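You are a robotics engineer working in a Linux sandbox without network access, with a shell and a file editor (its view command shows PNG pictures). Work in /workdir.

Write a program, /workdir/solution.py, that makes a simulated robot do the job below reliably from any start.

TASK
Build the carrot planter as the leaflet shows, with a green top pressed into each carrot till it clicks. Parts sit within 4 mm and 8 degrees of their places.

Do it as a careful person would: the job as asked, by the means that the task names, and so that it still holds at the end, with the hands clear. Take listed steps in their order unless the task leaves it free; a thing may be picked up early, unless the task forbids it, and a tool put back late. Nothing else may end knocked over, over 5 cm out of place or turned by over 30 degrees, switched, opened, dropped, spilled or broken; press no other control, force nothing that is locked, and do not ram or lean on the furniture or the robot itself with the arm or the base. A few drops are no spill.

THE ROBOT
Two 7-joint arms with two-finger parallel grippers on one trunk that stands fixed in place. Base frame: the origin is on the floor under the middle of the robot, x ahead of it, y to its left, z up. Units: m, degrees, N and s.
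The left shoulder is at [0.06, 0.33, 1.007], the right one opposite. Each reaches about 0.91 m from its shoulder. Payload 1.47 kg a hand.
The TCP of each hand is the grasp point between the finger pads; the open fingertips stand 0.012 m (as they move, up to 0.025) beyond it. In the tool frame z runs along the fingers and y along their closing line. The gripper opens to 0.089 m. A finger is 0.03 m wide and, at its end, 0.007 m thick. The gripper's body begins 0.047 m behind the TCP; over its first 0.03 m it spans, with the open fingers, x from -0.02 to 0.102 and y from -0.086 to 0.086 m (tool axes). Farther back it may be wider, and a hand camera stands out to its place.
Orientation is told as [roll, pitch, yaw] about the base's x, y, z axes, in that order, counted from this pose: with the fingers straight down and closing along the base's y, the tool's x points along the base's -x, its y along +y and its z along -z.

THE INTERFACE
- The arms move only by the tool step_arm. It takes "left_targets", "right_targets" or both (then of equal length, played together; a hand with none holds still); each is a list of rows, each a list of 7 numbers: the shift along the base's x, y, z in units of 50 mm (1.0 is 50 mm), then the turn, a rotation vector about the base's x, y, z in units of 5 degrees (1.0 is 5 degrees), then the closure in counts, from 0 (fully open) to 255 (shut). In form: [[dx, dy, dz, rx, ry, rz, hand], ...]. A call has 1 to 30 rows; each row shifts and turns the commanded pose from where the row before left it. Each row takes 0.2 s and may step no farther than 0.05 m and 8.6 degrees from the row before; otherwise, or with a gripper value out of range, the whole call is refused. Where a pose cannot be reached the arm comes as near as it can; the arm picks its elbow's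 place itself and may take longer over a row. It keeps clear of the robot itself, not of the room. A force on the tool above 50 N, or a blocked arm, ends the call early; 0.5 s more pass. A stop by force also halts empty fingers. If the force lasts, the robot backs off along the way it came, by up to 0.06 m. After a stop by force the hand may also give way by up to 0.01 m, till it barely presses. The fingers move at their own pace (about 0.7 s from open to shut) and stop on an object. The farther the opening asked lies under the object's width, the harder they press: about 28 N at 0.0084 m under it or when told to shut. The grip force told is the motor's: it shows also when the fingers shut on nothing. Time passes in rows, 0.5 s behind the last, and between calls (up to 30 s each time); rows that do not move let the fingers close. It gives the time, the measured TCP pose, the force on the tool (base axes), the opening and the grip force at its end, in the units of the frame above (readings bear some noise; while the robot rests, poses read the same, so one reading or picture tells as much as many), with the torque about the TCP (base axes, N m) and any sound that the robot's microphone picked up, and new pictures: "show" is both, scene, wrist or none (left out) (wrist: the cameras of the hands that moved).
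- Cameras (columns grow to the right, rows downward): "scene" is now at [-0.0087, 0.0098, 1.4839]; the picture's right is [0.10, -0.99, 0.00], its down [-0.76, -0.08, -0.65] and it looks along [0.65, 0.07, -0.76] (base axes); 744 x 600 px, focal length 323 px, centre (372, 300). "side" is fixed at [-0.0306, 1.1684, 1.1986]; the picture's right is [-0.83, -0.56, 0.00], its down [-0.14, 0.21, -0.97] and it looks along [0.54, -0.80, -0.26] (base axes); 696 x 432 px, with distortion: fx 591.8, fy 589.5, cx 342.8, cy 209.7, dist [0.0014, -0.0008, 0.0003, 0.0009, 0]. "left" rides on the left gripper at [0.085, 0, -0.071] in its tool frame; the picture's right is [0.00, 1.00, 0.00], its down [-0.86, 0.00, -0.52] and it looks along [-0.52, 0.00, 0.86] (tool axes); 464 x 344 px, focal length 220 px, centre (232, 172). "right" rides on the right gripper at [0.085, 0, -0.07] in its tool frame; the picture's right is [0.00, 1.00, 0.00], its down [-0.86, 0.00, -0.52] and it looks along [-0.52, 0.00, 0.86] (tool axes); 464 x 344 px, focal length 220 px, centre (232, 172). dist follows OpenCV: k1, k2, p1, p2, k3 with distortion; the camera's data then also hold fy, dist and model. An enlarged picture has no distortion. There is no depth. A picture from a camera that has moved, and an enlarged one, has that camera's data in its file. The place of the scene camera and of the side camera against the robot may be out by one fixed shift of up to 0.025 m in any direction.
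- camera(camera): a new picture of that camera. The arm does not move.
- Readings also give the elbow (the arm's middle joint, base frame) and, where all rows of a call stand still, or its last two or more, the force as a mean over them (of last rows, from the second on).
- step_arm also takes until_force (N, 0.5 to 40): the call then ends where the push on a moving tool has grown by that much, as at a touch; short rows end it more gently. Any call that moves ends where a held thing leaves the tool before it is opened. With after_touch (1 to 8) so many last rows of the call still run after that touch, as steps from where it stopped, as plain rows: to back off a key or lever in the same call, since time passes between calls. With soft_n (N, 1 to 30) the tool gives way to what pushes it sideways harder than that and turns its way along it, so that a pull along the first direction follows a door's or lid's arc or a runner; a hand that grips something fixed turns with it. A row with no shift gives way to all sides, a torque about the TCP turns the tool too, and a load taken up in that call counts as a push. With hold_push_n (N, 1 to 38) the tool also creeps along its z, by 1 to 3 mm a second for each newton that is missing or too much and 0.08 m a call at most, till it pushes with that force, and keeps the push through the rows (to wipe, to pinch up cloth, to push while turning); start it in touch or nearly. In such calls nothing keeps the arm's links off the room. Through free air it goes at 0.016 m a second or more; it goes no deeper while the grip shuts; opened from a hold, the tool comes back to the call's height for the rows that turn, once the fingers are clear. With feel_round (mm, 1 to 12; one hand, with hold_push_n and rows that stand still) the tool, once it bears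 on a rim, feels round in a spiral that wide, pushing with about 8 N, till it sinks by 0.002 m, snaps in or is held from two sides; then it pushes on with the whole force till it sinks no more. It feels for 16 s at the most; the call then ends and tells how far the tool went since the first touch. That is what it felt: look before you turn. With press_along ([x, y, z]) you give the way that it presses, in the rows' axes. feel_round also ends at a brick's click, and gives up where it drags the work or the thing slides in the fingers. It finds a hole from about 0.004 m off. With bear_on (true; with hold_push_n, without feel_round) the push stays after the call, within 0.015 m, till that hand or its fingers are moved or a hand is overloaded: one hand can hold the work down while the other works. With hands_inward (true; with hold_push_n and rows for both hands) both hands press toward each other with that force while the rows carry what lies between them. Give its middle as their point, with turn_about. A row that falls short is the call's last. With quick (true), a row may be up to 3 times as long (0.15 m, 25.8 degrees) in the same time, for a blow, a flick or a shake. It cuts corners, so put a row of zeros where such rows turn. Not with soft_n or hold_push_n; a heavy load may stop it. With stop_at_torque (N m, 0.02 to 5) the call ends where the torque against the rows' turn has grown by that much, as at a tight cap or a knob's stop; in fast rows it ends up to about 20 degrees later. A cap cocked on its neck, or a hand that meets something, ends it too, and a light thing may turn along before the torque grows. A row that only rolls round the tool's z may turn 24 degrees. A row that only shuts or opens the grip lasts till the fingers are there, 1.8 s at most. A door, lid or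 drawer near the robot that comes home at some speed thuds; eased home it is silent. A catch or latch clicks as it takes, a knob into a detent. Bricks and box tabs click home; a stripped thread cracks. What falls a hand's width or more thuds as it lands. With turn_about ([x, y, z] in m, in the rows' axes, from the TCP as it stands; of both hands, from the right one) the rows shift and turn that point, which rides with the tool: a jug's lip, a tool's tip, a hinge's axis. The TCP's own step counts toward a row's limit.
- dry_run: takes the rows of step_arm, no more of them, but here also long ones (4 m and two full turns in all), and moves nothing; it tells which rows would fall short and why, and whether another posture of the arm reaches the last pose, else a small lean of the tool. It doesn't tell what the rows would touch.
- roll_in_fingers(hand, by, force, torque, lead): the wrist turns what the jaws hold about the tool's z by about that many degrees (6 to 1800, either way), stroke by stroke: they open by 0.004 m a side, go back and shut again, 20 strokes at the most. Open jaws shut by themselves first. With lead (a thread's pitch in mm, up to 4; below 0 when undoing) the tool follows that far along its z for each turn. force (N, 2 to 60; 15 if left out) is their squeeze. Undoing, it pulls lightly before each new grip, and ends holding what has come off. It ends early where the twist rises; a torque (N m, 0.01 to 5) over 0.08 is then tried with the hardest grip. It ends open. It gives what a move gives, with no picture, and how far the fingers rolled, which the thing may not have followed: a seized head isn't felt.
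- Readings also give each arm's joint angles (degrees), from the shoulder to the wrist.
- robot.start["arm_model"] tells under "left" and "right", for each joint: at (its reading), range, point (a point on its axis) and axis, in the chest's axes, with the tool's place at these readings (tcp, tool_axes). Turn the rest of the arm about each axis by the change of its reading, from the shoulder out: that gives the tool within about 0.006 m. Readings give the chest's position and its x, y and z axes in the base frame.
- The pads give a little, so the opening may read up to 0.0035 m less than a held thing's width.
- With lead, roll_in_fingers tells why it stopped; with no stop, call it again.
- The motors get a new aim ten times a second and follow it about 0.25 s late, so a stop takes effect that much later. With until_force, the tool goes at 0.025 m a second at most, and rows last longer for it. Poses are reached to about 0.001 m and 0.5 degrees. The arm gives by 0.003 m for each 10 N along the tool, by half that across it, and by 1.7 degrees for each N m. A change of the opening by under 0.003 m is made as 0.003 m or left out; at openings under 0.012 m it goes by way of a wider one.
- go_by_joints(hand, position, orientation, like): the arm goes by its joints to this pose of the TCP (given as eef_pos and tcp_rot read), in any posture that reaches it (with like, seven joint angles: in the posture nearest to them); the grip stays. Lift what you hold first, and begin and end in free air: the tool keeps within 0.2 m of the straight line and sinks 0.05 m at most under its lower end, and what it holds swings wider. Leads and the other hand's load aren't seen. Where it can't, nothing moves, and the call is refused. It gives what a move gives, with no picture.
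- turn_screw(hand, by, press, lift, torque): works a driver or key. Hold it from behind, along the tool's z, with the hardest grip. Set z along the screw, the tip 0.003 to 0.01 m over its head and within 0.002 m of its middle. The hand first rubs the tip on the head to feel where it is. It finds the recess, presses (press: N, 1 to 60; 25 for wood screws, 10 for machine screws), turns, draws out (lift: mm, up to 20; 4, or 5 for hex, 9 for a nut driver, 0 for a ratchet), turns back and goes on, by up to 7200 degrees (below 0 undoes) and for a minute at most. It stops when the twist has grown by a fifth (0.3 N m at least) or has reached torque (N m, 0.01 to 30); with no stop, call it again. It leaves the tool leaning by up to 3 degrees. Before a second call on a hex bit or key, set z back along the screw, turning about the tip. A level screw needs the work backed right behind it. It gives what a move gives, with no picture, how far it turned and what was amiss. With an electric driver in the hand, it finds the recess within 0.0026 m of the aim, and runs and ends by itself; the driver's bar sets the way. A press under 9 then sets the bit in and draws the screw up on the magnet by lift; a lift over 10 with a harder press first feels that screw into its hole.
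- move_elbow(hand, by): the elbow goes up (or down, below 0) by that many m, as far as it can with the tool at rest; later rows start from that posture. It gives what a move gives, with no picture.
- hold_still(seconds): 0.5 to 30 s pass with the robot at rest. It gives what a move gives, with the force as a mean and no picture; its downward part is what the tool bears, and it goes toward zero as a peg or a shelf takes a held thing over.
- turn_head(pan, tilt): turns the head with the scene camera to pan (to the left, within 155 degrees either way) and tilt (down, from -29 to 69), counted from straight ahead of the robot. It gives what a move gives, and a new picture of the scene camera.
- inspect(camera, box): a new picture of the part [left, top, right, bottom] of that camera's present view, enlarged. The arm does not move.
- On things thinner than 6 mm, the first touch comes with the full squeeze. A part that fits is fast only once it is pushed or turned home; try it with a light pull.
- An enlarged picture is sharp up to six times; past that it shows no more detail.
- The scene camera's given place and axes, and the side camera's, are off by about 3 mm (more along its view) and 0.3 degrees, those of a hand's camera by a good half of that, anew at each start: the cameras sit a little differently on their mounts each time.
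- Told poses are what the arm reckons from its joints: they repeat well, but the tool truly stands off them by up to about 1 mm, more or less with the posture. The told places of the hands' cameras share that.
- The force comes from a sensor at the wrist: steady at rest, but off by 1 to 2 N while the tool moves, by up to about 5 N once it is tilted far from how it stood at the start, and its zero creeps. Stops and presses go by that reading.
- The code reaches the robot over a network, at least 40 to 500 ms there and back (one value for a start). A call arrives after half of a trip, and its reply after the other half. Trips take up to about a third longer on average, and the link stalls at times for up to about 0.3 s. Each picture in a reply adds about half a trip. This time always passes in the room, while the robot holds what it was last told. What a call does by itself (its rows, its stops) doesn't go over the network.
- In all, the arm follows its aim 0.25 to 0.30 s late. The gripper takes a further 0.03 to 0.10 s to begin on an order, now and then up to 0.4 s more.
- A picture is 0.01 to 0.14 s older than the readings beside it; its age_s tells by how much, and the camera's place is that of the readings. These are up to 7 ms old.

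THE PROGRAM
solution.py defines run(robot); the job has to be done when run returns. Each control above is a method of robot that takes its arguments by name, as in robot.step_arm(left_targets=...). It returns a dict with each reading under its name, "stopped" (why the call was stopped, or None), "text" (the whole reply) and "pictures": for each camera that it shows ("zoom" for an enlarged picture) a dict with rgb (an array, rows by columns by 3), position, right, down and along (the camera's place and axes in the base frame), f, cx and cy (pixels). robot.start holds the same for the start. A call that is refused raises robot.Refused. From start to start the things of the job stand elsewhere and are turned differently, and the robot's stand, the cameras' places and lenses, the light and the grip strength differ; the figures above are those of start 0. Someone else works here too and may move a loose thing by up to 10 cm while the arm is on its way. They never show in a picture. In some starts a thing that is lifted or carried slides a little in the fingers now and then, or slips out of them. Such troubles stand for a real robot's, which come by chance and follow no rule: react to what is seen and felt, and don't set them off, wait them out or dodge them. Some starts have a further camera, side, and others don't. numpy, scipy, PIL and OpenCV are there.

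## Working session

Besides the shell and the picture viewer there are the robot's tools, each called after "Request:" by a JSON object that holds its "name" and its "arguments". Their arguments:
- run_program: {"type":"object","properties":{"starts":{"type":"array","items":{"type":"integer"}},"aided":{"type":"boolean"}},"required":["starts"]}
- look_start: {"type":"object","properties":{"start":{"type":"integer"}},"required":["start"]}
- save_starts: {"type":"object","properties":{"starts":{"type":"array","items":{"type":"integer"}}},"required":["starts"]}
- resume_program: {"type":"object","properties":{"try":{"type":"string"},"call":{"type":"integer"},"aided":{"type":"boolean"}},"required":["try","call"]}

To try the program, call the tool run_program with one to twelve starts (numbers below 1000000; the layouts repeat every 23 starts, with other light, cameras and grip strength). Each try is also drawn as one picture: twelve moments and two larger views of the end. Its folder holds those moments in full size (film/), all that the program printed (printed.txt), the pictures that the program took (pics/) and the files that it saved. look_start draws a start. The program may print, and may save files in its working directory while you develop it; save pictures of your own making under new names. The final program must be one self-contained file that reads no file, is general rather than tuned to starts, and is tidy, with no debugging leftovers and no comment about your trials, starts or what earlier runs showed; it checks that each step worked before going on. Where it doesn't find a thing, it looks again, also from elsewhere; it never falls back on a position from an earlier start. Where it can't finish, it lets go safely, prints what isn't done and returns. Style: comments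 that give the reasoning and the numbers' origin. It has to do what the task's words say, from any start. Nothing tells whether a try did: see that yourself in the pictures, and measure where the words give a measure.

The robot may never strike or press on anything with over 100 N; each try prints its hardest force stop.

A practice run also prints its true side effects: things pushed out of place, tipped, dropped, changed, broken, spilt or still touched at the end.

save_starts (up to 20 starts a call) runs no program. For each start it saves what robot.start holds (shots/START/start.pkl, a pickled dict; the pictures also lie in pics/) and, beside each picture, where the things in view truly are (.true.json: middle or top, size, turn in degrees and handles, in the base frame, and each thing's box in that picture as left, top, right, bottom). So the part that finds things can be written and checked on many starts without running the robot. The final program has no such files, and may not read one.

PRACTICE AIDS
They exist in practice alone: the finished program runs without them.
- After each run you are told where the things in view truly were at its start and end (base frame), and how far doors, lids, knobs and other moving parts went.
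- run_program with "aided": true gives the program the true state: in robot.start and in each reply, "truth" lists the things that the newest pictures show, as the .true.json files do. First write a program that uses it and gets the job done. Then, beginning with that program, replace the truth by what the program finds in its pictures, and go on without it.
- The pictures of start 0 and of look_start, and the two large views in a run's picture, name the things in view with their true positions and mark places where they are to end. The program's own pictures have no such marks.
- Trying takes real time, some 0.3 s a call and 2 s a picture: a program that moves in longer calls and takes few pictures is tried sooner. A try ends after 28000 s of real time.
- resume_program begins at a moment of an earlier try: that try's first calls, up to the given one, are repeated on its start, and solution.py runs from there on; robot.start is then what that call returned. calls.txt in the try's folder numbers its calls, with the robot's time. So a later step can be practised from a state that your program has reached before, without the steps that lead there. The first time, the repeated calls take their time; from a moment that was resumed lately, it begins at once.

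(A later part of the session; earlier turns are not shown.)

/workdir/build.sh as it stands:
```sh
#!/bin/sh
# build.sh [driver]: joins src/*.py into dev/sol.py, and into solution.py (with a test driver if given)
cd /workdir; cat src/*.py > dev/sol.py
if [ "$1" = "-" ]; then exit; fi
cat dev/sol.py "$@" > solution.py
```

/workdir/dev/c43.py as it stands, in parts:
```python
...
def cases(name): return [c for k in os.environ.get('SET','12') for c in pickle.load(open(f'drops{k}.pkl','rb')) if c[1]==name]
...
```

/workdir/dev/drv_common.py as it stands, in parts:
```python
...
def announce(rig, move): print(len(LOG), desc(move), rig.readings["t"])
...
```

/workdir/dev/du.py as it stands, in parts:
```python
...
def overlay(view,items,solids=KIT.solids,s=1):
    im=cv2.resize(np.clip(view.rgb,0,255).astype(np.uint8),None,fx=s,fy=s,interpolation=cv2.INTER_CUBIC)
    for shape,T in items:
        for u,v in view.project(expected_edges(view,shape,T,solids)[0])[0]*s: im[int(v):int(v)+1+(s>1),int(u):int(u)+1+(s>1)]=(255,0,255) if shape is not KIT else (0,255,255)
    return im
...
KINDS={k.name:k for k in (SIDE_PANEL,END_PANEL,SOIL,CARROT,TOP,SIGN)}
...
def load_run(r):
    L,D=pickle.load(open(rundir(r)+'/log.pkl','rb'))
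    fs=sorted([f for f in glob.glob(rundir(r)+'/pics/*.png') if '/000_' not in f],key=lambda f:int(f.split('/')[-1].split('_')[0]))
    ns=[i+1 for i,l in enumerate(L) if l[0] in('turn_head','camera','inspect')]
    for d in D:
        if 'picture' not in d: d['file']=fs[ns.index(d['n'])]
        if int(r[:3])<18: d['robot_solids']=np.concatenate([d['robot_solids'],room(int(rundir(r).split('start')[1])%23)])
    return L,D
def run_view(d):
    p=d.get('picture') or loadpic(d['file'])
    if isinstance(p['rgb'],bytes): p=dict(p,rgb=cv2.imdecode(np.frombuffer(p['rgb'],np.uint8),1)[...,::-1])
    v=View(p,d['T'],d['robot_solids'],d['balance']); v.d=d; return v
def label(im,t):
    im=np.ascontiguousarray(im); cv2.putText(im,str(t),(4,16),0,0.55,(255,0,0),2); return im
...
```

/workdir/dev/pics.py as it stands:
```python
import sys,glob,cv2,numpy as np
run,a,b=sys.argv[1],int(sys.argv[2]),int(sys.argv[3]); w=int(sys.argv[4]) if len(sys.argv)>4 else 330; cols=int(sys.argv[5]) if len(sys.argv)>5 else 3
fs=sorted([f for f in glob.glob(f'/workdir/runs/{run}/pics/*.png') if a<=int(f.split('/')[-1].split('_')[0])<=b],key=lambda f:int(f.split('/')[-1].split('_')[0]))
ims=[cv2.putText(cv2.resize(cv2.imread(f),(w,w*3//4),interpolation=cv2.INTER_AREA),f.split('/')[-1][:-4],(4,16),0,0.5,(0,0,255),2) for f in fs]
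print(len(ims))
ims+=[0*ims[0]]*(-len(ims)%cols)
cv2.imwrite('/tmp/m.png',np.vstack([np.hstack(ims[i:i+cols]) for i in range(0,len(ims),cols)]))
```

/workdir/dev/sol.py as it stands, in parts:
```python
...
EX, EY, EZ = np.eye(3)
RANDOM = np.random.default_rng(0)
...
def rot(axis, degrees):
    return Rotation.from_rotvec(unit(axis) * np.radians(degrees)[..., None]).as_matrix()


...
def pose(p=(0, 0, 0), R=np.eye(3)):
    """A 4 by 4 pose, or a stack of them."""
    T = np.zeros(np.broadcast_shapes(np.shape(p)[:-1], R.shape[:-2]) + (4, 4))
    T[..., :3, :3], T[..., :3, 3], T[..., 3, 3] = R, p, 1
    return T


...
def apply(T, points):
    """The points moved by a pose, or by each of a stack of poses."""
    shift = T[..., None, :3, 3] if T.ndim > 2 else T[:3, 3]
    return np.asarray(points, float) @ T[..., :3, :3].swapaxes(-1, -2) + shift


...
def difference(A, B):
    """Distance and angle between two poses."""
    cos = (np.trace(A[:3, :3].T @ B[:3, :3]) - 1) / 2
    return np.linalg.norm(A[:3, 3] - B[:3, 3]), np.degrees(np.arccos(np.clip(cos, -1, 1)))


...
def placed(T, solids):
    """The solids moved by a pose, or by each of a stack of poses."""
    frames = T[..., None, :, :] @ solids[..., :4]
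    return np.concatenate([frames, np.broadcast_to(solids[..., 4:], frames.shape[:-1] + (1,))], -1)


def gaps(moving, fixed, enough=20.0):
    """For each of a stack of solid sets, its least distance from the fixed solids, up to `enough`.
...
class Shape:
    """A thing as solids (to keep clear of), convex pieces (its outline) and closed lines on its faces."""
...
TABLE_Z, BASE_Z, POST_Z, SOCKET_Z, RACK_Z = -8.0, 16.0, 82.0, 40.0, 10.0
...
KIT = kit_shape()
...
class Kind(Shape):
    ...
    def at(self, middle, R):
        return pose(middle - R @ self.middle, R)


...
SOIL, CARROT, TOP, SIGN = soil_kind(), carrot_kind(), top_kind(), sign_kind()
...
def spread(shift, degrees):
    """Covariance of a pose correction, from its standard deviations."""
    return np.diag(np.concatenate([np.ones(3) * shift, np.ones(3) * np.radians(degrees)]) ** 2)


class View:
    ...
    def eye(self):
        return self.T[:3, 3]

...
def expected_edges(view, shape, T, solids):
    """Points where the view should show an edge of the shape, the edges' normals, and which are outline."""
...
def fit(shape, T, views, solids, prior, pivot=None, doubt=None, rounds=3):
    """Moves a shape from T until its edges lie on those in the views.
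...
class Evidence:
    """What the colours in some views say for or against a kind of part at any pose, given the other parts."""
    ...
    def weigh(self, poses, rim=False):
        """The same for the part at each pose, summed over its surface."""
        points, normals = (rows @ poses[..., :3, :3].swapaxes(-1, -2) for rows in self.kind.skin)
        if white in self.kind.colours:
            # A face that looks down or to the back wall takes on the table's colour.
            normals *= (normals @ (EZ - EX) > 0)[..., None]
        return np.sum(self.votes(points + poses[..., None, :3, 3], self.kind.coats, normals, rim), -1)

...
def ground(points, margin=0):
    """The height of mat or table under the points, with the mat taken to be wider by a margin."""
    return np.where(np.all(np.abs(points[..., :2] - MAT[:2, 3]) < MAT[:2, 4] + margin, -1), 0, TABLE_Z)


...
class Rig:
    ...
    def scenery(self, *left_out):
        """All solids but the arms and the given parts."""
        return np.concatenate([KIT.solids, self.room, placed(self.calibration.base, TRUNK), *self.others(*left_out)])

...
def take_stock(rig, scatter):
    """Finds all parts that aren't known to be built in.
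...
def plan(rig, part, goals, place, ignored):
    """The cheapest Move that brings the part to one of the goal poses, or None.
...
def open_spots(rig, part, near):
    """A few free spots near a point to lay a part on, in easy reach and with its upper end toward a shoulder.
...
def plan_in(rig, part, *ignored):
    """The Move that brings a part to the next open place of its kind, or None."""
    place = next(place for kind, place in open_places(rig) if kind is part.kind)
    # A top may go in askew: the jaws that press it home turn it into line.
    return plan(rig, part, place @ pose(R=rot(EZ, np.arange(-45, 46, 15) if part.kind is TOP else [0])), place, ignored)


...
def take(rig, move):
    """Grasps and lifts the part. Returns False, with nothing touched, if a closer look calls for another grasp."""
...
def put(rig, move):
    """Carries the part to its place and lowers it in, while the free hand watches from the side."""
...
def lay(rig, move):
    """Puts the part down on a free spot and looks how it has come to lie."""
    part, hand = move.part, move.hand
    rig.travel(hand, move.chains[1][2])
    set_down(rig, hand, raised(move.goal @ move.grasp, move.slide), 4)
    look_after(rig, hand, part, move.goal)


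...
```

View /tmp/m.png

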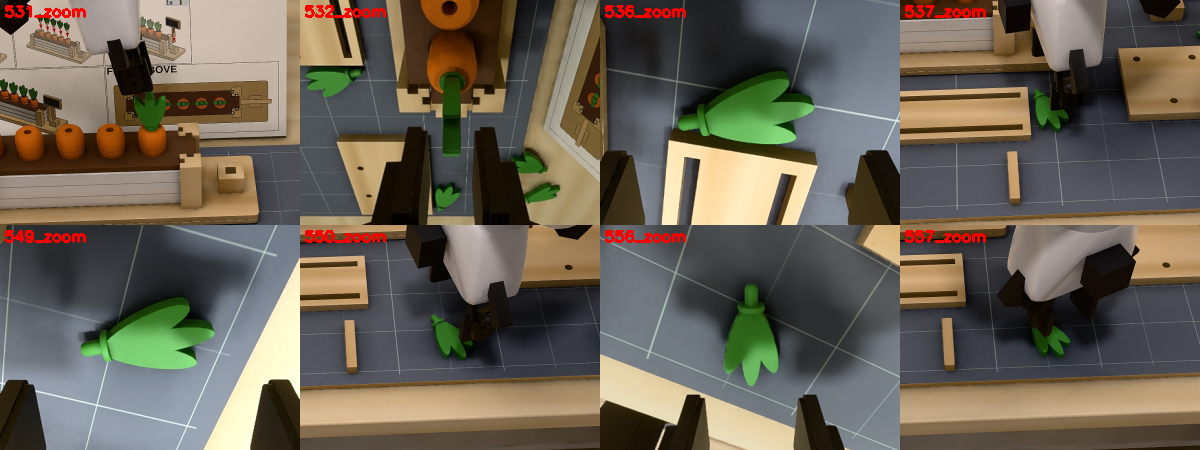

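```bash
cd /workdir; python dev/pics.py 046_start117 690 812 250 5
```

```text
25
```

View /tmp/m.png

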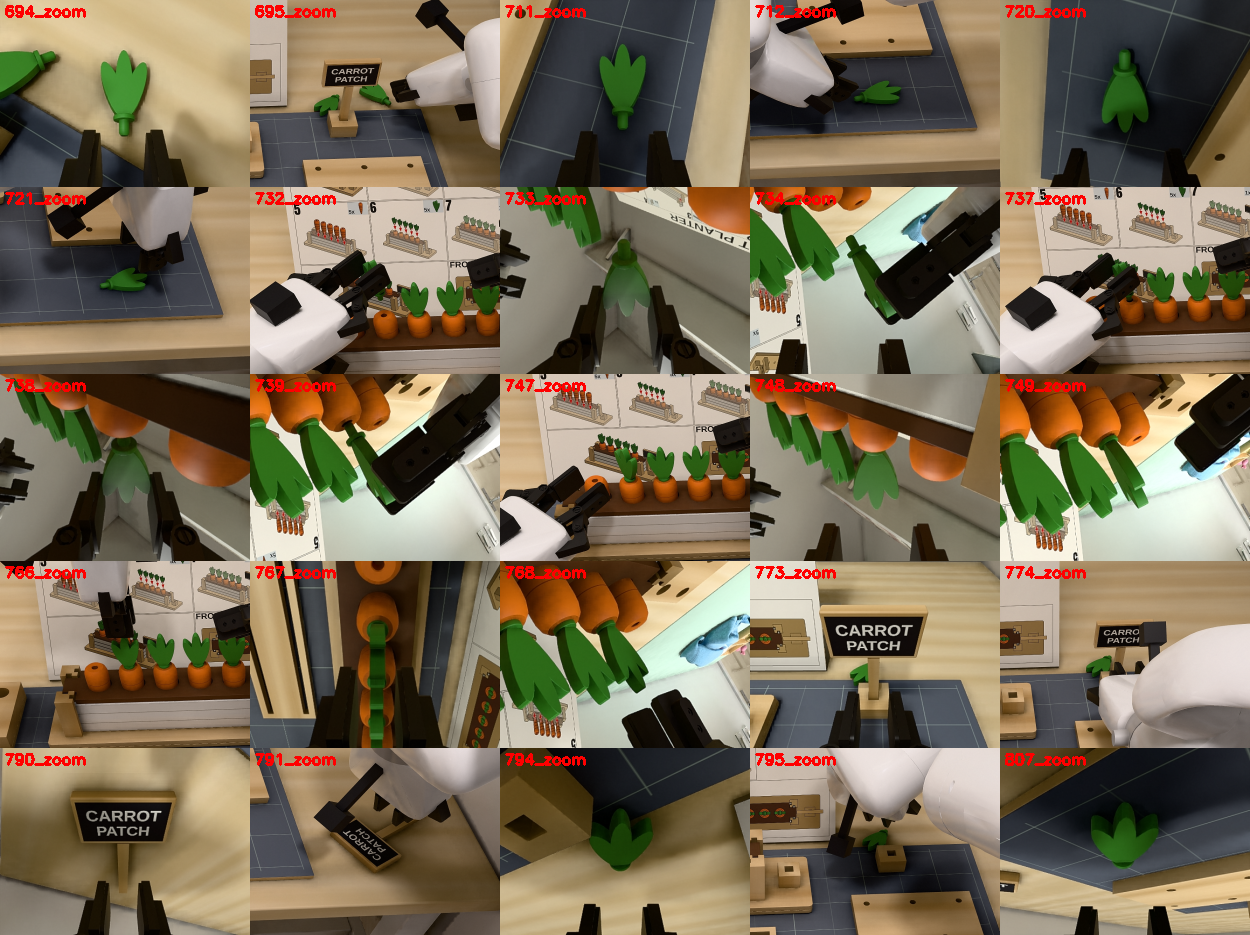

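```bash
cd /workdir; cat > dev/d5.py <<'EOF'
UNSURE = False
LIMIT = 1600
RESUME = None
# lays the sign aside several times and keeps all views with the true pose
CASES = []
def build(rig):
    take_stock(rig, 0)
    sign = rig.parts[-1]
    _look, _survey = look_at, survey
    state = {}
    def keep(what, views):
        CASES.append((what, [v.number for v in views], state["T"]().copy(), [(p.kind.name, p.T) for p in rig.parts[:-1]]))
        pickle.dump(CASES, open("cases.pkl", "wb"))
        return views
    globals()["look_at"] = lambda *a: keep(state["what"], _look(*a))
    globals()["survey"] = lambda *a: keep("survey", _survey(*a))
    for k, near in enumerate([(-200, -560, 0), (-100, 620, 0), (-200, -200, 0), (0, -620, 0)]):
        spots = open_spots(rig, sign, np.array(near, float) * (1, 1, 0))
        if k != 2:
            g = globals(); old = g["ground"]
            spots = []
            for T in open_spots(rig, sign, near):
                for _ in range(30):
                    c = np.array([RANDOM.uniform(-210, 0), np.sign(near[1]) * RANDOM.uniform(450, 520), TABLE_Z + 5])
                    U = SIGN.at(c, rot(EZ, RANDOM.uniform(-30, 30)) @ T[:3, :3])
                    pts = apply(U, SIGN.corners)
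                    if ground(pts, 8).max() < 0 and pts[:, 0].min() > -260 and gaps(placed(U, SIGN.solids), rig.scenery(sign)[2:]) > 15:
                        spots.append(U); break
        move = plan(rig, sign, spots, None, ()) if spots else None
        if not move:
            print("no move", k); continue
        try:
            announce(rig, move)
            state.update(what="again", T=lambda: sign.T)
            if take(rig, move):
                state.update(what="after", T=lambda: move.goal)
                lay(rig, move)
                if difference(sign.T, move.goal)[0] > 30: print("FLIPPED"); sign.T = move.goal
                keepT = sign.T
                take_stock(rig, 0.5)
                if sign.T is None or difference(sign.T, move.goal)[0] > 30: print("FLIPPED in survey"); sign.T = keepT
        except Setback as e:
            print("Setback", e); return
    move = plan_in(rig, sign)
    if move:
        state.update(what="again", T=lambda: sign.T)
        if take(rig, move):
            state.update(what="held")
            put(rig, move)
def say(*a): pass
EOF
./build.sh dev/drv_common.py dev/d5.py
```

```text
(no output)
```

Request:
{"name": "run_program", "arguments": {"starts": [117,112,114,119,121,105], "aided": true}}

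```text
start 117: the program ran to its end; ended at 449 s after 214 calls; force stops 0; side effects: none; picture: runs/047_start117/film.png
truly, at the start (base frame, m): long side panel middle [0.624, 0.126, 0.775], turned -87.0 degrees; short end panel middle [0.572, 0.374, 0.775], turned -87.0 degrees; long side panel middle [0.578, 0.124, 0.775], turned -87.0 degrees; short end panel middle [0.568, 0.454, 0.775], turned -87.0 degrees; soil board middle [0.514, 0.12, 0.764], turned -87.0 degrees; wooden carrot middle [0.464, 0.29, 0.76], turned 48.0 degrees; wooden carrot middle [0.469, 0.416, 0.76], turned -85.0 degrees; wooden carrot middle [0.483, 0.476, 0.76], turned -122.0 degrees; wooden carrot middle [0.61, 0.376, 0.76], turned 165.0 degrees; wooden carrot middle [0.603, 0.65, 0.752], turned 80.0 degrees; garden sign middle [0.776, -0.156, 0.811], turned -87.0 degrees; carrot top middle [0.828, -0.144, 0.75], turned -119.0 degrees; carrot top middle [0.589, -0.203, 0.754], turned -14.0 degrees; carrot top middle [0.857, -0.215, 0.746], turned 123.0 degrees; carrot top middle [0.725, -0.217, 0.754], turned 166.0 degrees; carrot top middle [0.581, -0.136, 0.754], turned -20.0 degrees
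truly, at the end (base frame, m): long side panel middle [0.624, 0.126, 0.775], turned -87.0 degrees; short end panel middle [0.572, 0.374, 0.775], turned -87.0 degrees; long side panel middle [0.578, 0.124, 0.775], turned -87.0 degrees; short end panel middle [0.568, 0.454, 0.775], turned -87.0 degrees; soil board middle [0.514, 0.12, 0.764], turned -87.0 degrees; wooden carrot middle [0.464, 0.29, 0.76], turned 48.0 degrees; wooden carrot middle [0.469, 0.416, 0.76], turned -85.0 degrees; wooden carrot middle [0.483, 0.476, 0.76], turned -122.0 degrees; wooden carrot middle [0.61, 0.376, 0.76], turned 165.0 degrees; wooden carrot middle [0.603, 0.65, 0.752], turned 80.0 degrees; garden sign middle [0.723, -0.015, 0.827], turned -87.0 degrees; carrot top middle [0.828, -0.144, 0.75], turned -119.0 degrees; carrot top middle [0.589, -0.203, 0.754], turned -14.0 degrees; carrot top middle [0.857, -0.215, 0.746], turned 123.0 degrees; carrot top middle [0.725, -0.217, 0.754], turned 166.0 degrees; carrot top middle [0.581, -0.136, 0.754], turned -20.0 degrees
 1
85 ASIDE sign [ -45. -513.   -3.] r w10 d3.0 o0 tilt 1>0 az173 slide 0 cost 9.4 177.7
134 ASIDE sign [-164. -480.   -3.] r w10 d3.0 o0 tilt 1>0 az-174 slide 0 cost 5.9 280.4
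Not done: side panel not put in, side panel not put in, end panel not put in, end panel not put in, soil board not put in, carrot not put in, carrot not put in, carrot not put in, carrot not put in, carrot not put in, top not put in, top not put in, top not put in, top not put in, top not put in
calls 214 real in calls 251 cpu 92

start 112: the program ran to its end; ended at 350 s after 209 calls; force stops 0; side effects: none; picture: runs/047_start112/film.png
truly, at the start (base frame, m): long side panel middle [0.469, -0.064, 0.775], turned -94.0 degrees; short end panel middle [0.449, 0.188, 0.775], turned -94.0 degrees; long side panel middle [0.423, -0.06, 0.775], turned -94.0 degrees; short end panel middle [0.454, 0.268, 0.775], turned -94.0 degrees; soil board middle [0.359, -0.056, 0.764], turned -94.0 degrees; wooden carrot middle [0.495, 0.145, 0.76], turned -154.0 degrees; wooden carrot middle [0.707, 0.253, 0.752], turned -13.0 degrees; wooden carrot middle [0.42, 0.373, 0.755], turned 129.0 degrees; wooden carrot middle [0.614, 0.377, 0.752], turned 64.0 degrees; wooden carrot middle [0.434, 0.32, 0.76], turned 85.0 degrees; garden sign middle [0.585, -0.363, 0.811], turned -94.0 degrees; carrot top middle [0.538, -0.363, 0.754], turned 128.0 degrees; carrot top middle [0.393, -0.39, 0.754], turned -9.0 degrees; carrot top middle [0.654, -0.393, 0.746], turned -173.0 degrees; carrot top middle [0.616, -0.441, 0.752], turned 85.0 degrees; carrot top middle [0.427, -0.397, 0.78], turned -94.0 degrees
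truly, at the end (base frame, m): long side panel middle [0.469, -0.064, 0.775], turned -94.0 degrees; short end panel middle [0.449, 0.188, 0.775], turned -94.0 degrees; long side panel middle [0.423, -0.06, 0.775], turned -94.0 degrees; short end panel middle [0.454, 0.268, 0.775], turned -94.0 degrees; soil board middle [0.359, -0.056, 0.764], turned -94.0 degrees; wooden carrot middle [0.495, 0.145, 0.76], turned -154.0 degrees; wooden carrot middle [0.707, 0.253, 0.752], turned -13.0 degrees; wooden carrot middle [0.42, 0.373, 0.755], turned 129.0 degrees; wooden carrot middle [0.614, 0.377, 0.752], turned 64.0 degrees; wooden carrot middle [0.434, 0.32, 0.76], turned 85.0 degrees; garden sign middle [0.55, -0.217, 0.827], turned -94.0 degrees; carrot top middle [0.538, -0.363, 0.754], turned 128.0 degrees; carrot top middle [0.393, -0.39, 0.754], turned -9.0 degrees; carrot top middle [0.654, -0.393, 0.746], turned -173.0 degrees; carrot top middle [0.616, -0.441, 0.752], turned 85.0 degrees; carrot top middle [0.427, -0.397, 0.78], turned -94.0 degrees
ove 1
79 ASIDE sign [-114. -515.   -4.] r w10 d3.0 o0 tilt 2>0 az54 slide 0 cost 8.4 132.9
126 ASIDE sign [ -45. -499.   -3.] r w10 d3.0 o0 tilt 2>0 az71 slide 0 cost 6.4 211.1
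Not done: side panel not put in, side panel not put in, end panel not put in, end panel not put in, soil board not put in, carrot not put in, carrot not put in, carrot not put in, carrot not put in, carrot not put in, top not put in, top not put in, top not put in, top not put in, top not put in
calls 209 real in calls 206 cpu 88

start 114: the program ran to its end; ended at 395 s after 214 calls; force stops 0; side effects: none; picture: runs/047_start114/film.png
truly, at the start (base frame, m): long side panel middle [0.628, -0.07, 0.775], turned -93.0 degrees; short end panel middle [0.604, 0.182, 0.775], turned -93.0 degrees; long side panel middle [0.582, -0.067, 0.775], turned -93.0 degrees; short end panel middle [0.608, 0.262, 0.775], turned -93.0 degrees; soil board middle [0.518, -0.063, 0.764], turned -93.0 degrees; wooden carrot middle [0.51, 0.186, 0.76], turned 41.0 degrees; wooden carrot middle [0.586, 0.126, 0.76], turned -83.0 degrees; wooden carrot middle [0.533, 0.292, 0.76], turned 91.0 degrees; wooden carrot middle [0.668, 0.142, 0.76], turned -121.0 degrees; wooden carrot middle [0.633, 0.318, 0.76], turned -91.0 degrees; garden sign middle [0.748, -0.367, 0.811], turned -93.0 degrees; carrot top middle [0.706, -0.445, 0.754], turned -97.0 degrees; carrot top middle [0.547, -0.369, 0.754], turned 144.0 degrees; carrot top middle [0.808, -0.396, 0.748], turned 103.0 degrees; carrot top middle [0.816, -0.338, 0.749], turned -88.0 degrees; carrot top middle [0.7, -0.381, 0.754], turned -179.0 degrees
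truly, at the end (base frame, m): long side panel middle [0.628, -0.07, 0.775], turned -93.0 degrees; short end panel middle [0.604, 0.182, 0.775], turned -93.0 degrees; long side panel middle [0.582, -0.067, 0.775], turned -93.0 degrees; short end panel middle [0.608, 0.262, 0.775], turned -93.0 degrees; soil board middle [0.518, -0.063, 0.764], turned -93.0 degrees; wooden carrot middle [0.51, 0.186, 0.76], turned 41.0 degrees; wooden carrot middle [0.586, 0.126, 0.76], turned -83.0 degrees; wooden carrot middle [0.533, 0.292, 0.76], turned 91.0 degrees; wooden carrot middle [0.668, 0.142, 0.76], turned -121.0 degrees; wooden carrot middle [0.633, 0.318, 0.76], turned -91.0 degrees; garden sign middle [0.711, -0.222, 0.827], turned -93.0 degrees; carrot top middle [0.706, -0.445, 0.754], turned -97.0 degrees; carrot top middle [0.547, -0.369, 0.754], turned 144.0 degrees; carrot top middle [0.808, -0.396, 0.748], turned 103.0 degrees; carrot top middle [0.816, -0.338, 0.749], turned -88.0 degrees; carrot top middle [0.7, -0.381, 0.754], turned -179.0 degrees
 1
86 ASIDE sign [ -74. -500.   -2.] r w10 d3.0 o0 tilt 1>0 az140 slide 0 cost 6.2 156.6
135 ASIDE sign [-151. -201.    5.] r w10 d3.0 o0 tilt 1>0 az-176 slide 0 cost 5.6 246.1
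Not done: side panel not put in, side panel not put in, end panel not put in, end panel not put in, soil board not put in, carrot not put in, carrot not put in, carrot not put in, carrot not put in, carrot not put in, top not put in, top not put in, top not put in, top not put in, top not put in
calls 214 real in calls 223 cpu 91

start 119: the program ran to its end; ended at 447 s after 216 calls; force stops 0; side effects: none; picture: runs/047_start119/film.png
truly, at the start (base frame, m): long side panel middle [0.603, 0.065, 0.775], turned -95.0 degrees; short end panel middle [0.589, 0.317, 0.775], turned -95.0 degrees; long side panel middle [0.557, 0.069, 0.775], turned -95.0 degrees; short end panel middle [0.596, 0.397, 0.775], turned -95.0 degrees; soil board middle [0.494, 0.075, 0.764], turned -95.0 degrees; wooden carrot middle [0.743, 0.566, 0.752], turned -50.0 degrees; wooden carrot middle [0.502, 0.405, 0.76], turned -81.0 degrees; wooden carrot middle [0.657, 0.436, 0.76], turned -8.0 degrees; wooden carrot middle [0.472, 0.288, 0.76], turned 38.0 degrees; wooden carrot middle [0.796, 0.291, 0.76], turned 176.0 degrees; garden sign middle [0.712, -0.237, 0.811], turned -95.0 degrees; carrot top middle [0.671, -0.215, 0.754], turned 19.0 degrees; carrot top middle [0.653, -0.31, 0.754], turned 130.0 degrees; carrot top middle [0.694, -0.304, 0.754], turned 140.0 degrees; carrot top middle [0.755, -0.254, 0.75], turned -27.0 degrees; carrot top middle [0.503, -0.264, 0.754], turned -103.0 degrees
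truly, at the end (base frame, m): long side panel middle [0.603, 0.065, 0.775], turned -95.0 degrees; short end panel middle [0.589, 0.317, 0.775], turned -95.0 degrees; long side panel middle [0.557, 0.069, 0.775], turned -95.0 degrees; short end panel middle [0.596, 0.397, 0.775], turned -95.0 degrees; soil board middle [0.494, 0.075, 0.764], turned -95.0 degrees; wooden carrot middle [0.743, 0.566, 0.752], turned -50.0 degrees; wooden carrot middle [0.502, 0.405, 0.76], turned -81.0 degrees; wooden carrot middle [0.657, 0.436, 0.76], turned -8.0 degrees; wooden carrot middle [0.472, 0.288, 0.76], turned 38.0 degrees; wooden carrot middle [0.796, 0.291, 0.76], turned 176.0 degrees; garden sign middle [0.682, -0.091, 0.827], turned -95.0 degrees; carrot top middle [0.671, -0.215, 0.754], turned 19.0 degrees; carrot top middle [0.653, -0.31, 0.754], turned 130.0 degrees; carrot top middle [0.694, -0.304, 0.754], turned 140.0 degrees; carrot top middle [0.755, -0.254, 0.75], turned -27.0 degrees; carrot top middle [0.503, -0.264, 0.754], turned -103.0 degrees
 1
84 ASIDE sign [ -14. -506.   -4.] r w10 d3.0 o0 tilt 2>0 az158 slide 0 cost 9.7 172.6
131 ASIDE sign [-148. -199.    5.] r w10 d3.0 o0 tilt 1>0 az-165 slide 0 cost 6.9 272.4
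Not done: side panel not put in, side panel not put in, end panel not put in, end panel not put in, soil board not put in, carrot not put in, carrot not put in, carrot not put in, carrot not put in, carrot not put in, top not put in, top not put in, top not put in, top not put in, top not put in
calls 216 real in calls 250 cpu 90

start 121: the program ran to its end; ended at 136 s after 59 calls; force stops 0; side effects: none; picture: runs/047_start121/film.png
truly, at the start (base frame, m): long side panel middle [0.509, -0.001, 0.775], turned -83.0 degrees; short end panel middle [0.441, 0.243, 0.775], turned -83.0 degrees; long side panel middle [0.464, -0.006, 0.775], turned -83.0 degrees; short end panel middle [0.432, 0.322, 0.775], turned -83.0 degrees; soil board middle [0.4, -0.014, 0.764], turned -83.0 degrees; wooden carrot middle [0.364, 0.359, 0.76], turned -64.0 degrees; wooden carrot middle [0.536, 0.523, 0.752], turned 53.0 degrees; wooden carrot middle [0.491, 0.245, 0.76], turned 34.0 degrees; wooden carrot middle [0.417, 0.168, 0.76], turned -149.0 degrees; wooden carrot middle [0.368, 0.161, 0.76], turned -127.0 degrees; garden sign middle [0.68, -0.272, 0.811], turned -83.0 degrees; carrot top middle [0.642, -0.288, 0.754], turned -9.0 degrees; carrot top middle [0.645, -0.235, 0.754], turned -65.0 degrees; carrot top middle [0.734, -0.218, 0.748], turned 59.0 degrees; carrot top middle [0.525, -0.276, 0.78], turned -83.0 degrees; carrot top middle [0.705, -0.345, 0.754], turned 45.0 degrees
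truly, at the end (base frame, m): long side panel middle [0.509, -0.001, 0.775], turned -83.0 degrees; short end panel middle [0.441, 0.243, 0.775], turned -83.0 degrees; long side panel middle [0.464, -0.006, 0.775], turned -83.0 degrees; short end panel middle [0.432, 0.322, 0.775], turned -83.0 degrees; soil board middle [0.4, -0.014, 0.764], turned -83.0 degrees; wooden carrot middle [0.364, 0.359, 0.76], turned -64.0 degrees; wooden carrot middle [0.536, 0.523, 0.752], turned 53.0 degrees; wooden carrot middle [0.491, 0.245, 0.76], turned 34.0 degrees; wooden carrot middle [0.417, 0.168, 0.76], turned -149.0 degrees; wooden carrot middle [0.368, 0.161, 0.76], turned -127.0 degrees; garden sign middle [0.632, -0.489, 0.745], turned 2.0 degrees; carrot top middle [0.642, -0.288, 0.754], turned -9.0 degrees; carrot top middle [0.645, -0.235, 0.754], turned -65.0 degrees; carrot top middle [0.734, -0.218, 0.748], turned 59.0 degrees; carrot top middle [0.525, -0.276, 0.78], turned -83.0 degrees; carrot top middle [0.705, -0.345, 0.754], turned 45.0 degrees
37 ASIDE sign [  45. -290.   64.] r w10 d3.0 o0 tilt 61>30 az-96 slide 9 cost 16.6 56.9
Setback the sign isn't seen where it was left
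Not done: side panel not put in, side panel not put in, end panel not put in, end panel not put in, soil board not put in, carrot not put in, carrot not put in, carrot not put in, carrot not put in, carrot not put in, top not put in, top not put in, top not put in, top not put in, top not put in, sign not put in
calls 59 real in calls 74 cpu 49

start 105: the program ran to its end; ended at 292 s after 137 calls; force stops 0; side effects: none; picture: runs/047_start105/film.png
truly, at the start (base frame, m): long side panel middle [0.595, 0.005, 0.775], turned -84.0 degrees; short end panel middle [0.532, 0.25, 0.775], turned -84.0 degrees; long side panel middle [0.549, 0.001, 0.775], turned -84.0 degrees; short end panel middle [0.524, 0.33, 0.775], turned -84.0 degrees; soil board middle [0.485, -0.006, 0.764], turned -84.0 degrees; wooden carrot middle [0.427, 0.322, 0.76], turned -32.0 degrees; wooden carrot middle [0.585, 0.388, 0.76], turned -167.0 degrees; wooden carrot middle [0.455, 0.208, 0.76], turned -33.0 degrees; wooden carrot middle [0.716, 0.434, 0.759], turned -148.0 degrees; wooden carrot middle [0.744, 0.245, 0.76], turned 5.0 degrees; garden sign middle [0.76, -0.27, 0.811], turned -84.0 degrees; carrot top middle [0.723, -0.352, 0.754], turned -40.0 degrees; carrot top middle [0.558, -0.24, 0.754], turned 32.0 degrees; carrot top middle [0.568, -0.304, 0.754], turned -15.0 degrees; carrot top middle [0.604, -0.27, 0.78], turned -84.0 degrees; carrot top middle [0.703, -0.253, 0.754], turned -173.0 degrees
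truly, at the end (base frame, m): long side panel middle [0.595, 0.005, 0.775], turned -84.0 degrees; short end panel middle [0.532, 0.25, 0.775], turned -84.0 degrees; long side panel middle [0.549, 0.001, 0.775], turned -84.0 degrees; short end panel middle [0.524, 0.33, 0.775], turned -84.0 degrees; soil board middle [0.485, -0.006, 0.764], turned -84.0 degrees; wooden carrot middle [0.427, 0.322, 0.76], turned -32.0 degrees; wooden carrot middle [0.585, 0.388, 0.76], turned -167.0 degrees; wooden carrot middle [0.455, 0.208, 0.76], turned -33.0 degrees; wooden carrot middle [0.716, 0.434, 0.759], turned -148.0 degrees; wooden carrot middle [0.744, 0.245, 0.76], turned 5.0 degrees; garden sign middle [0.668, -0.494, 0.745], turned 72.0 degrees; carrot top middle [0.723, -0.352, 0.754], turned -40.0 degrees; carrot top middle [0.558, -0.24, 0.754], turned 32.0 degrees; carrot top middle [0.568, -0.304, 0.754], turned -15.0 degrees; carrot top middle [0.604, -0.27, 0.78], turned -84.0 degrees; carrot top middle [0.703, -0.253, 0.754], turned -173.0 degrees
 10>10 az-24 slide 2 cost 8.2 173.7
131 ASIDE sign [-165. -501.   -3.] r w10 d3.0 o0 tilt 1>0 az141 slide 0 cost 5.5 264.9
Setback the sign is not where it was
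Not done: side panel not put in, side panel not put in, end panel not put in, end panel not put in, soil board not put in, carrot not put in, carrot not put in, carrot not put in, carrot not put in, carrot not put in, top not put in, top not put in, top not put in, top not put in, top not put in, sign not put in
calls 137 real in calls 160 cpu 79
```

```bash
cd /workdir; grep -hE 'FLIP|Setback' runs/047_*/printed.txt; cat > dev/c70.py <<'EOF'
# sign on the wood: true against reversed stem
from du import *
FLIP=pose(212*EZ,rot(EX,180))
STEM=Shape(SIGN.solids[:1],SIGN.pieces[:1],[])
def sign_cases(runs='047'):
    for d in sorted(glob.glob(f'/workdir/runs/{runs}_*')):
        r=d.split('/')[-1]; L,D=load_run(r); V={x['n']:x for x in D}
        for what,ns,T,others in pickle.load(open(d+'/cases.pkl','rb')):
            yield r,what,[run_view(V[n]) for n in ns],T,[placed(U,KINDS[k].solids) for k,U in others if U is not None]
if __name__=='__main__':
  for r,what,views,T,others in sign_cases():
    if T[2,2]>.9 and what!='held' or not views: continue
    solids=np.concatenate([KIT.solids,*others]); ev=Evidence(SIGN,views,others); prior=spread((6,6,3),10)
    rough,_,s0=fit(SIGN,T,views,solids,prior,doubt=spread(2,120/SIGN.radius)); o=f'{r[-3:]} {what:6} {views[0].d["n"]:3} {len(views):2}v z{T[2,3]:3.0f} s0 {s0:.2f}'
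    for turn in (np.eye(4),FLIP):
        U,_,s=fit(SIGN,rough@turn,views,solids,prior,doubt=spread(SIGN.radius/30,1))
        N=sum(len(expected_edges(v,SIGN,U,solids)[0]) for v in views); t,m=ev.weigh(U)
        S2=np.concatenate([solids,placed(U,SIGN.solids[1:])])
        ss=fit(STEM,U,views,S2,spread(.3,.5),apply(U,106*EZ),rounds=1)[2]; n=sum(len(expected_edges(v,STEM,U,S2)[0]) for v in views)
        o+=f' | {s:.2f} N{N:4} ev {t:4.0f}/{m:4.0f} stem {ss:.2f} n{n:3}'
    print(o,flush=True)
EOF
cd dev; python c70.py
```

```text
Setback the sign is not where it was
Setback the sign isn't seen where it was left
105 after   58  2v z -3 s0 0.76 | 0.77 N 330 ev   29/  73 stem 0.88 n 72 | 0.65 N 329 ev   27/  63 stem 0.02 n 84
105 survey  64 11v z -3 s0 0.74 | 0.74 N 534 ev   56/ 194 stem 0.65 n158 | 0.61 N 527 ev   53/ 185 stem 0.04 n157
105 again   91  2v z -2 s0 0.73 | 0.72 N 400 ev   48/  94 stem 0.88 n102 | 0.65 N 416 ev   47/  89 stem 0.03 n146
105 after  103  1v z -3 s0 0.79 | 0.79 N 186 ev   20/  47 stem 0.90 n 60 | 0.70 N 198 ev   27/  43 stem 0.00 n 66
105 survey 108 11v z -3 s0 0.81 | 0.82 N 267 ev   33/  89 stem 0.81 n 74 | 0.68 N 255 ev   32/  77 stem 0.06 n 70
105 again  135  2v z -3 s0 0.12 | 0.19 N 312 ev  -45/  78 stem 0.31 n156 | 0.10 N 263 ev  -36/  69 stem 0.15 n102
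112 after   53  2v z -3 s0 0.87 | 0.87 N 236 ev   26/  68 stem 0.91 n132 | 0.59 N 164 ev   19/  54 stem 0.08 n 63
112 survey  59 11v z -3 s0 0.72 | 0.72 N 296 ev   26/ 123 stem 0.49 n 47 | 0.64 N 336 ev   15/ 137 stem 0.12 n104
112 again   85  2v z -6 s0 0.68 | 0.68 N 491 ev   52/ 100 stem 0.81 n173 | 0.62 N 422 ev   50/  89 stem 0.03 n116
112 after   97  2v z -3 s0 0.70 | 0.69 N 437 ev   51/  97 stem 0.75 n154 | 0.62 N 286 ev   42/  84 stem 0.06 n 69
112 survey 102 11v z -3 s0 0.75 | 0.75 N 448 ev   72/ 185 stem 0.66 n 82 | 0.72 N 424 ev   64/ 179 stem 0.14 n 73
112 again  129  2v z -5 s0 0.67 | 0.67 N 431 ev   50/  97 stem 0.77 n146 | 0.63 N 378 ev   43/  86 stem 0.14 n 96
112 after  141  2v z -3 s0 0.86 | 0.86 N 350 ev   46/  92 stem 0.99 n 93 | 0.66 N 354 ev   46/  90 stem 0.07 n104
112 survey 147 11v z -3 s0 0.87 | 0.87 N 256 ev   16/ 104 stem 0.74 n 43 | 0.67 N 299 ev   11/ 117 stem 0.11 n 95
112 again  175  2v z -5 s0 0.88 | 0.88 N 379 ev   39/  90 stem 0.96 n139 | 0.59 N 368 ev   39/  89 stem 0.15 n125
112 held   189  3v z 68 s0 0.80 | 0.80 N 544 ev   -1/  97 stem 0.94 n230 | 0.51 N 511 ev  -26/  94 stem 0.04 n190
112 held   193  3v z 43 s0 0.84 | 0.83 N 540 ev    3/  97 stem 0.93 n232 | 0.54 N 493 ev  -24/  94 stem 0.09 n196
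112 held   201  3v z 16 s0 0.87 | 0.87 N 557 ev   14/ 107 stem 0.95 n190 | 0.58 N 563 ev  -10/ 106 stem 0.14 n194
114 after   58  2v z -3 s0 0.83 | 0.83 N 325 ev   37/  84 stem 0.88 n122 | 0.66 N 301 ev   36/  77 stem 0.14 n104
114 survey  63 11v z -3 s0 0.74 | 0.74 N 516 ev   49/ 200 stem 0.66 n154 | 0.71 N 352 ev   34/ 197 stem 0.10 n 53
114 again   89  2v z -2 s0 0.78 | 0.78 N 381 ev   47/  90 stem 0.79 n116 | 0.71 N 344 ev   47/  85 stem 0.11 n 74
114 after  102  2v z  5 s0 0.90 | 0.90 N 441 ev   40/ 100 stem 0.96 n140 | 0.65 N 457 ev   13/  94 stem 0.15 n161
114 survey 109 11v z  5 s0 0.80 | 0.82 N 799 ev  120/ 322 stem 0.82 n291 | 0.69 N 564 ev  -18/ 276 stem 0.11 n149
114 again  139  2v z  6 s0 0.87 | 0.86 N 376 ev   35/  80 stem 0.96 n171 | 0.63 N 323 ev    9/  76 stem 0.16 n121
114 after  151  2v z -3 s0 0.67 | 0.67 N 380 ev   30/  77 stem 0.83 n163 | 0.52 N 327 ev   29/  74 stem 0.02 n128
114 survey 156 11v z -3 s0 0.70 | 0.71 N 496 ev   90/ 194 stem 0.72 n149 | 0.59 N 458 ev   92/ 177 stem 0.03 n117
114 again  184  2v z -2 s0 0.69 | 0.69 N 465 ev   43/  93 stem 0.90 n173 | 0.50 N 413 ev   40/  93 stem 0.05 n129
114 held   196  2v z 68 s0 0.92 | 0.93 N 391 ev    1/  65 stem 0.95 n208 | 0.64 N 284 ev  -10/  53 stem 0.01 n 90
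114 held   199  2v z 43 s0 0.93 | 0.93 N 392 ev    2/  66 stem 0.94 n209 | 0.63 N 286 ev   -9/  52 stem 0.00 n 87
114 held   207  3v z 16 s0 0.74 | 0.74 N 505 ev   14/ 106 stem 0.78 n165 | 0.55 N 531 ev   -7/ 106 stem 0.12 n196
117 after   54  2v z -3 s0 0.64 | 0.65 N 479 ev   44/  91 stem 0.70 n142 | 0.57 N 323 ev   39/  85 stem 0.15 n109
117 survey  61 11v z -3 s0 0.73 | 0.73 N 394 ev   56/ 160 stem 0.49 n 53 | 0.65 N 431 ev   42/ 180 stem 0.13 n110
117 again   89  1v z -4 s0 0.84 | 0.80 N 189 ev   25/  49 stem 0.92 n 66 | 0.72 N 169 ev   30/  43 stem 0.02 n 52
117 after  104  2v z -3 s0 0.75 | 0.75 N 478 ev   53/  99 stem 0.81 n181 | 0.68 N 375 ev   49/  92 stem 0.06 n104
117 survey 109 11v z -3 s0 0.72 | 0.72 N 276 ev   24/  77 stem 0.71 n146 | 0.51 N 212 ev   23/  54 stem 0.07 n 82
117 again  138  2v z -3 s0 0.84 | 0.84 N 428 ev   32/  78 stem 0.88 n213 | 0.58 N 287 ev   31/  75 stem 0.07 n 90
117 after  150  2v z -3 s0 0.70 | 0.71 N 394 ev   35/  80 stem 0.93 n165 | 0.51 N 237 ev   27/  75 stem 0.03 n 86
117 survey 155 11v z -3 s0 0.77 | 0.77 N 431 ev   38/ 164 stem 0.78 n131 | 0.66 N 415 ev   37/ 153 stem 0.05 n122
117 again  181  2v z -3 s0 0.76 | 0.76 N 417 ev   50/  88 stem 0.99 n120 | 0.54 N 398 ev   51/  95 stem 0.04 n143
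117 held   195  2v z 68 s0 0.94 | 0.94 N 398 ev    2/  65 stem 0.99 n212 | 0.67 N 285 ev  -11/  52 stem 0.02 n 88
117 held   198  3v z 43 s0 0.90 | 0.85 N 450 ev    4/  75 stem 0.95 n210 | 0.47 N 428 ev  -21/  70 stem 0.05 n190
117 held   208  3v z 16 s0 0.94 | 0.93 N 522 ev    4/ 105 stem 0.94 n161 | 0.61 N 556 ev  -20/ 107 stem 0.06 n196
119 after   55  2v z -3 s0 0.76 | 0.77 N 415 ev   44/  90 stem 0.78 n 92 | 0.71 N 403 ev   40/  85 stem 0.07 n128
119 survey  61 11v z -3 s0 0.70 | 0.71 N 420 ev   25/ 166 stem 0.37 n 60 | 0.65 N 440 ev   11/ 168 stem 0.09 n 91
119 again   91  1v z -6 s0 0.87 | 0.80 N 192 ev   28/  49 stem 0.94 n 69 | 0.70 N 178 ev   30/  43 stem 0.08 n 52
119 after  103  2v z  5 s0 0.84 | 0.84 N 404 ev   13/ 101 stem 0.96 n137 | 0.57 N 467 ev   11/  95 stem 0.10 n166
119 survey 109 11v z  5 s0 0.89 | 0.89 N 817 ev  131/ 308 stem 0.92 n296 | 0.74 N 653 ev   11/ 256 stem 0.13 n168
119 again  135  2v z  5 s0 0.86 | 0.88 N 365 ev   39/  80 stem 0.97 n167 | 0.61 N 325 ev    6/  76 stem 0.18 n119
119 after  148  1v z -3 s0 0.85 | 0.83 N 153 ev    7/  29 stem 0.97 n 97 | 0.48 N 107 ev    7/  26 stem 0.00 n 31
119 survey 153 11v z -3 s0 0.77 | 0.78 N 414 ev   27/ 157 stem 0.67 n141 | 0.68 N 373 ev   23/ 138 stem 0.02 n 95
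119 again  183  2v z -3 s0 0.72 | 0.73 N 290 ev   25/  63 stem 0.85 n104 | 0.62 N 217 ev   22/  49 stem 0.00 n 29
119 held   196  3v z 68 s0 0.78 | 0.78 N 459 ev    4/  67 stem 0.89 n140 | 0.61 N 506 ev  -21/  71 stem 0.12 n215
119 held   200  3v z 43 s0 0.79 | 0.79 N 462 ev    9/  67 stem 0.84 n139 | 0.58 N 509 ev  -15/  70 stem 0.12 n206
119 held   210  3v z 16 s0 0.81 | 0.81 N 488 ev    5/  98 stem 0.86 n105 | 0.61 N 575 ev  -17/ 102 stem 0.12 n223
121 after   57  2v z -3 s0 0.53 | 0.54 N 407 ev   23/  80 stem 0.66 n 82 | 0.46 N 413 ev   16/  80 stem 0.05 n121
```

```bash
cd /workdir/dev; cat > c71.py <<'EOF'
from c70 import *
ims=[]
for r,what,views,T,others in sign_cases():
    if views and (r[-3:],views[0].d['n']) in (('105',103),('105',135),('121',57)):
        ims+=[label(cv2.resize(overlay(v,[(SIGN,T)]),(420,315),interpolation=cv2.INTER_AREA),f"{r[-3:]} {v.d['n']}") for v in views]
ims+=[0*ims[0]]*(-len(ims)%3)
cv2.imwrite('/tmp/m.png',np.vstack([np.hstack(ims[i:i+3]) for i in range(0,len(ims),3)])[...,::-1])
EOF
python c71.py
```

```text
(no output)
```

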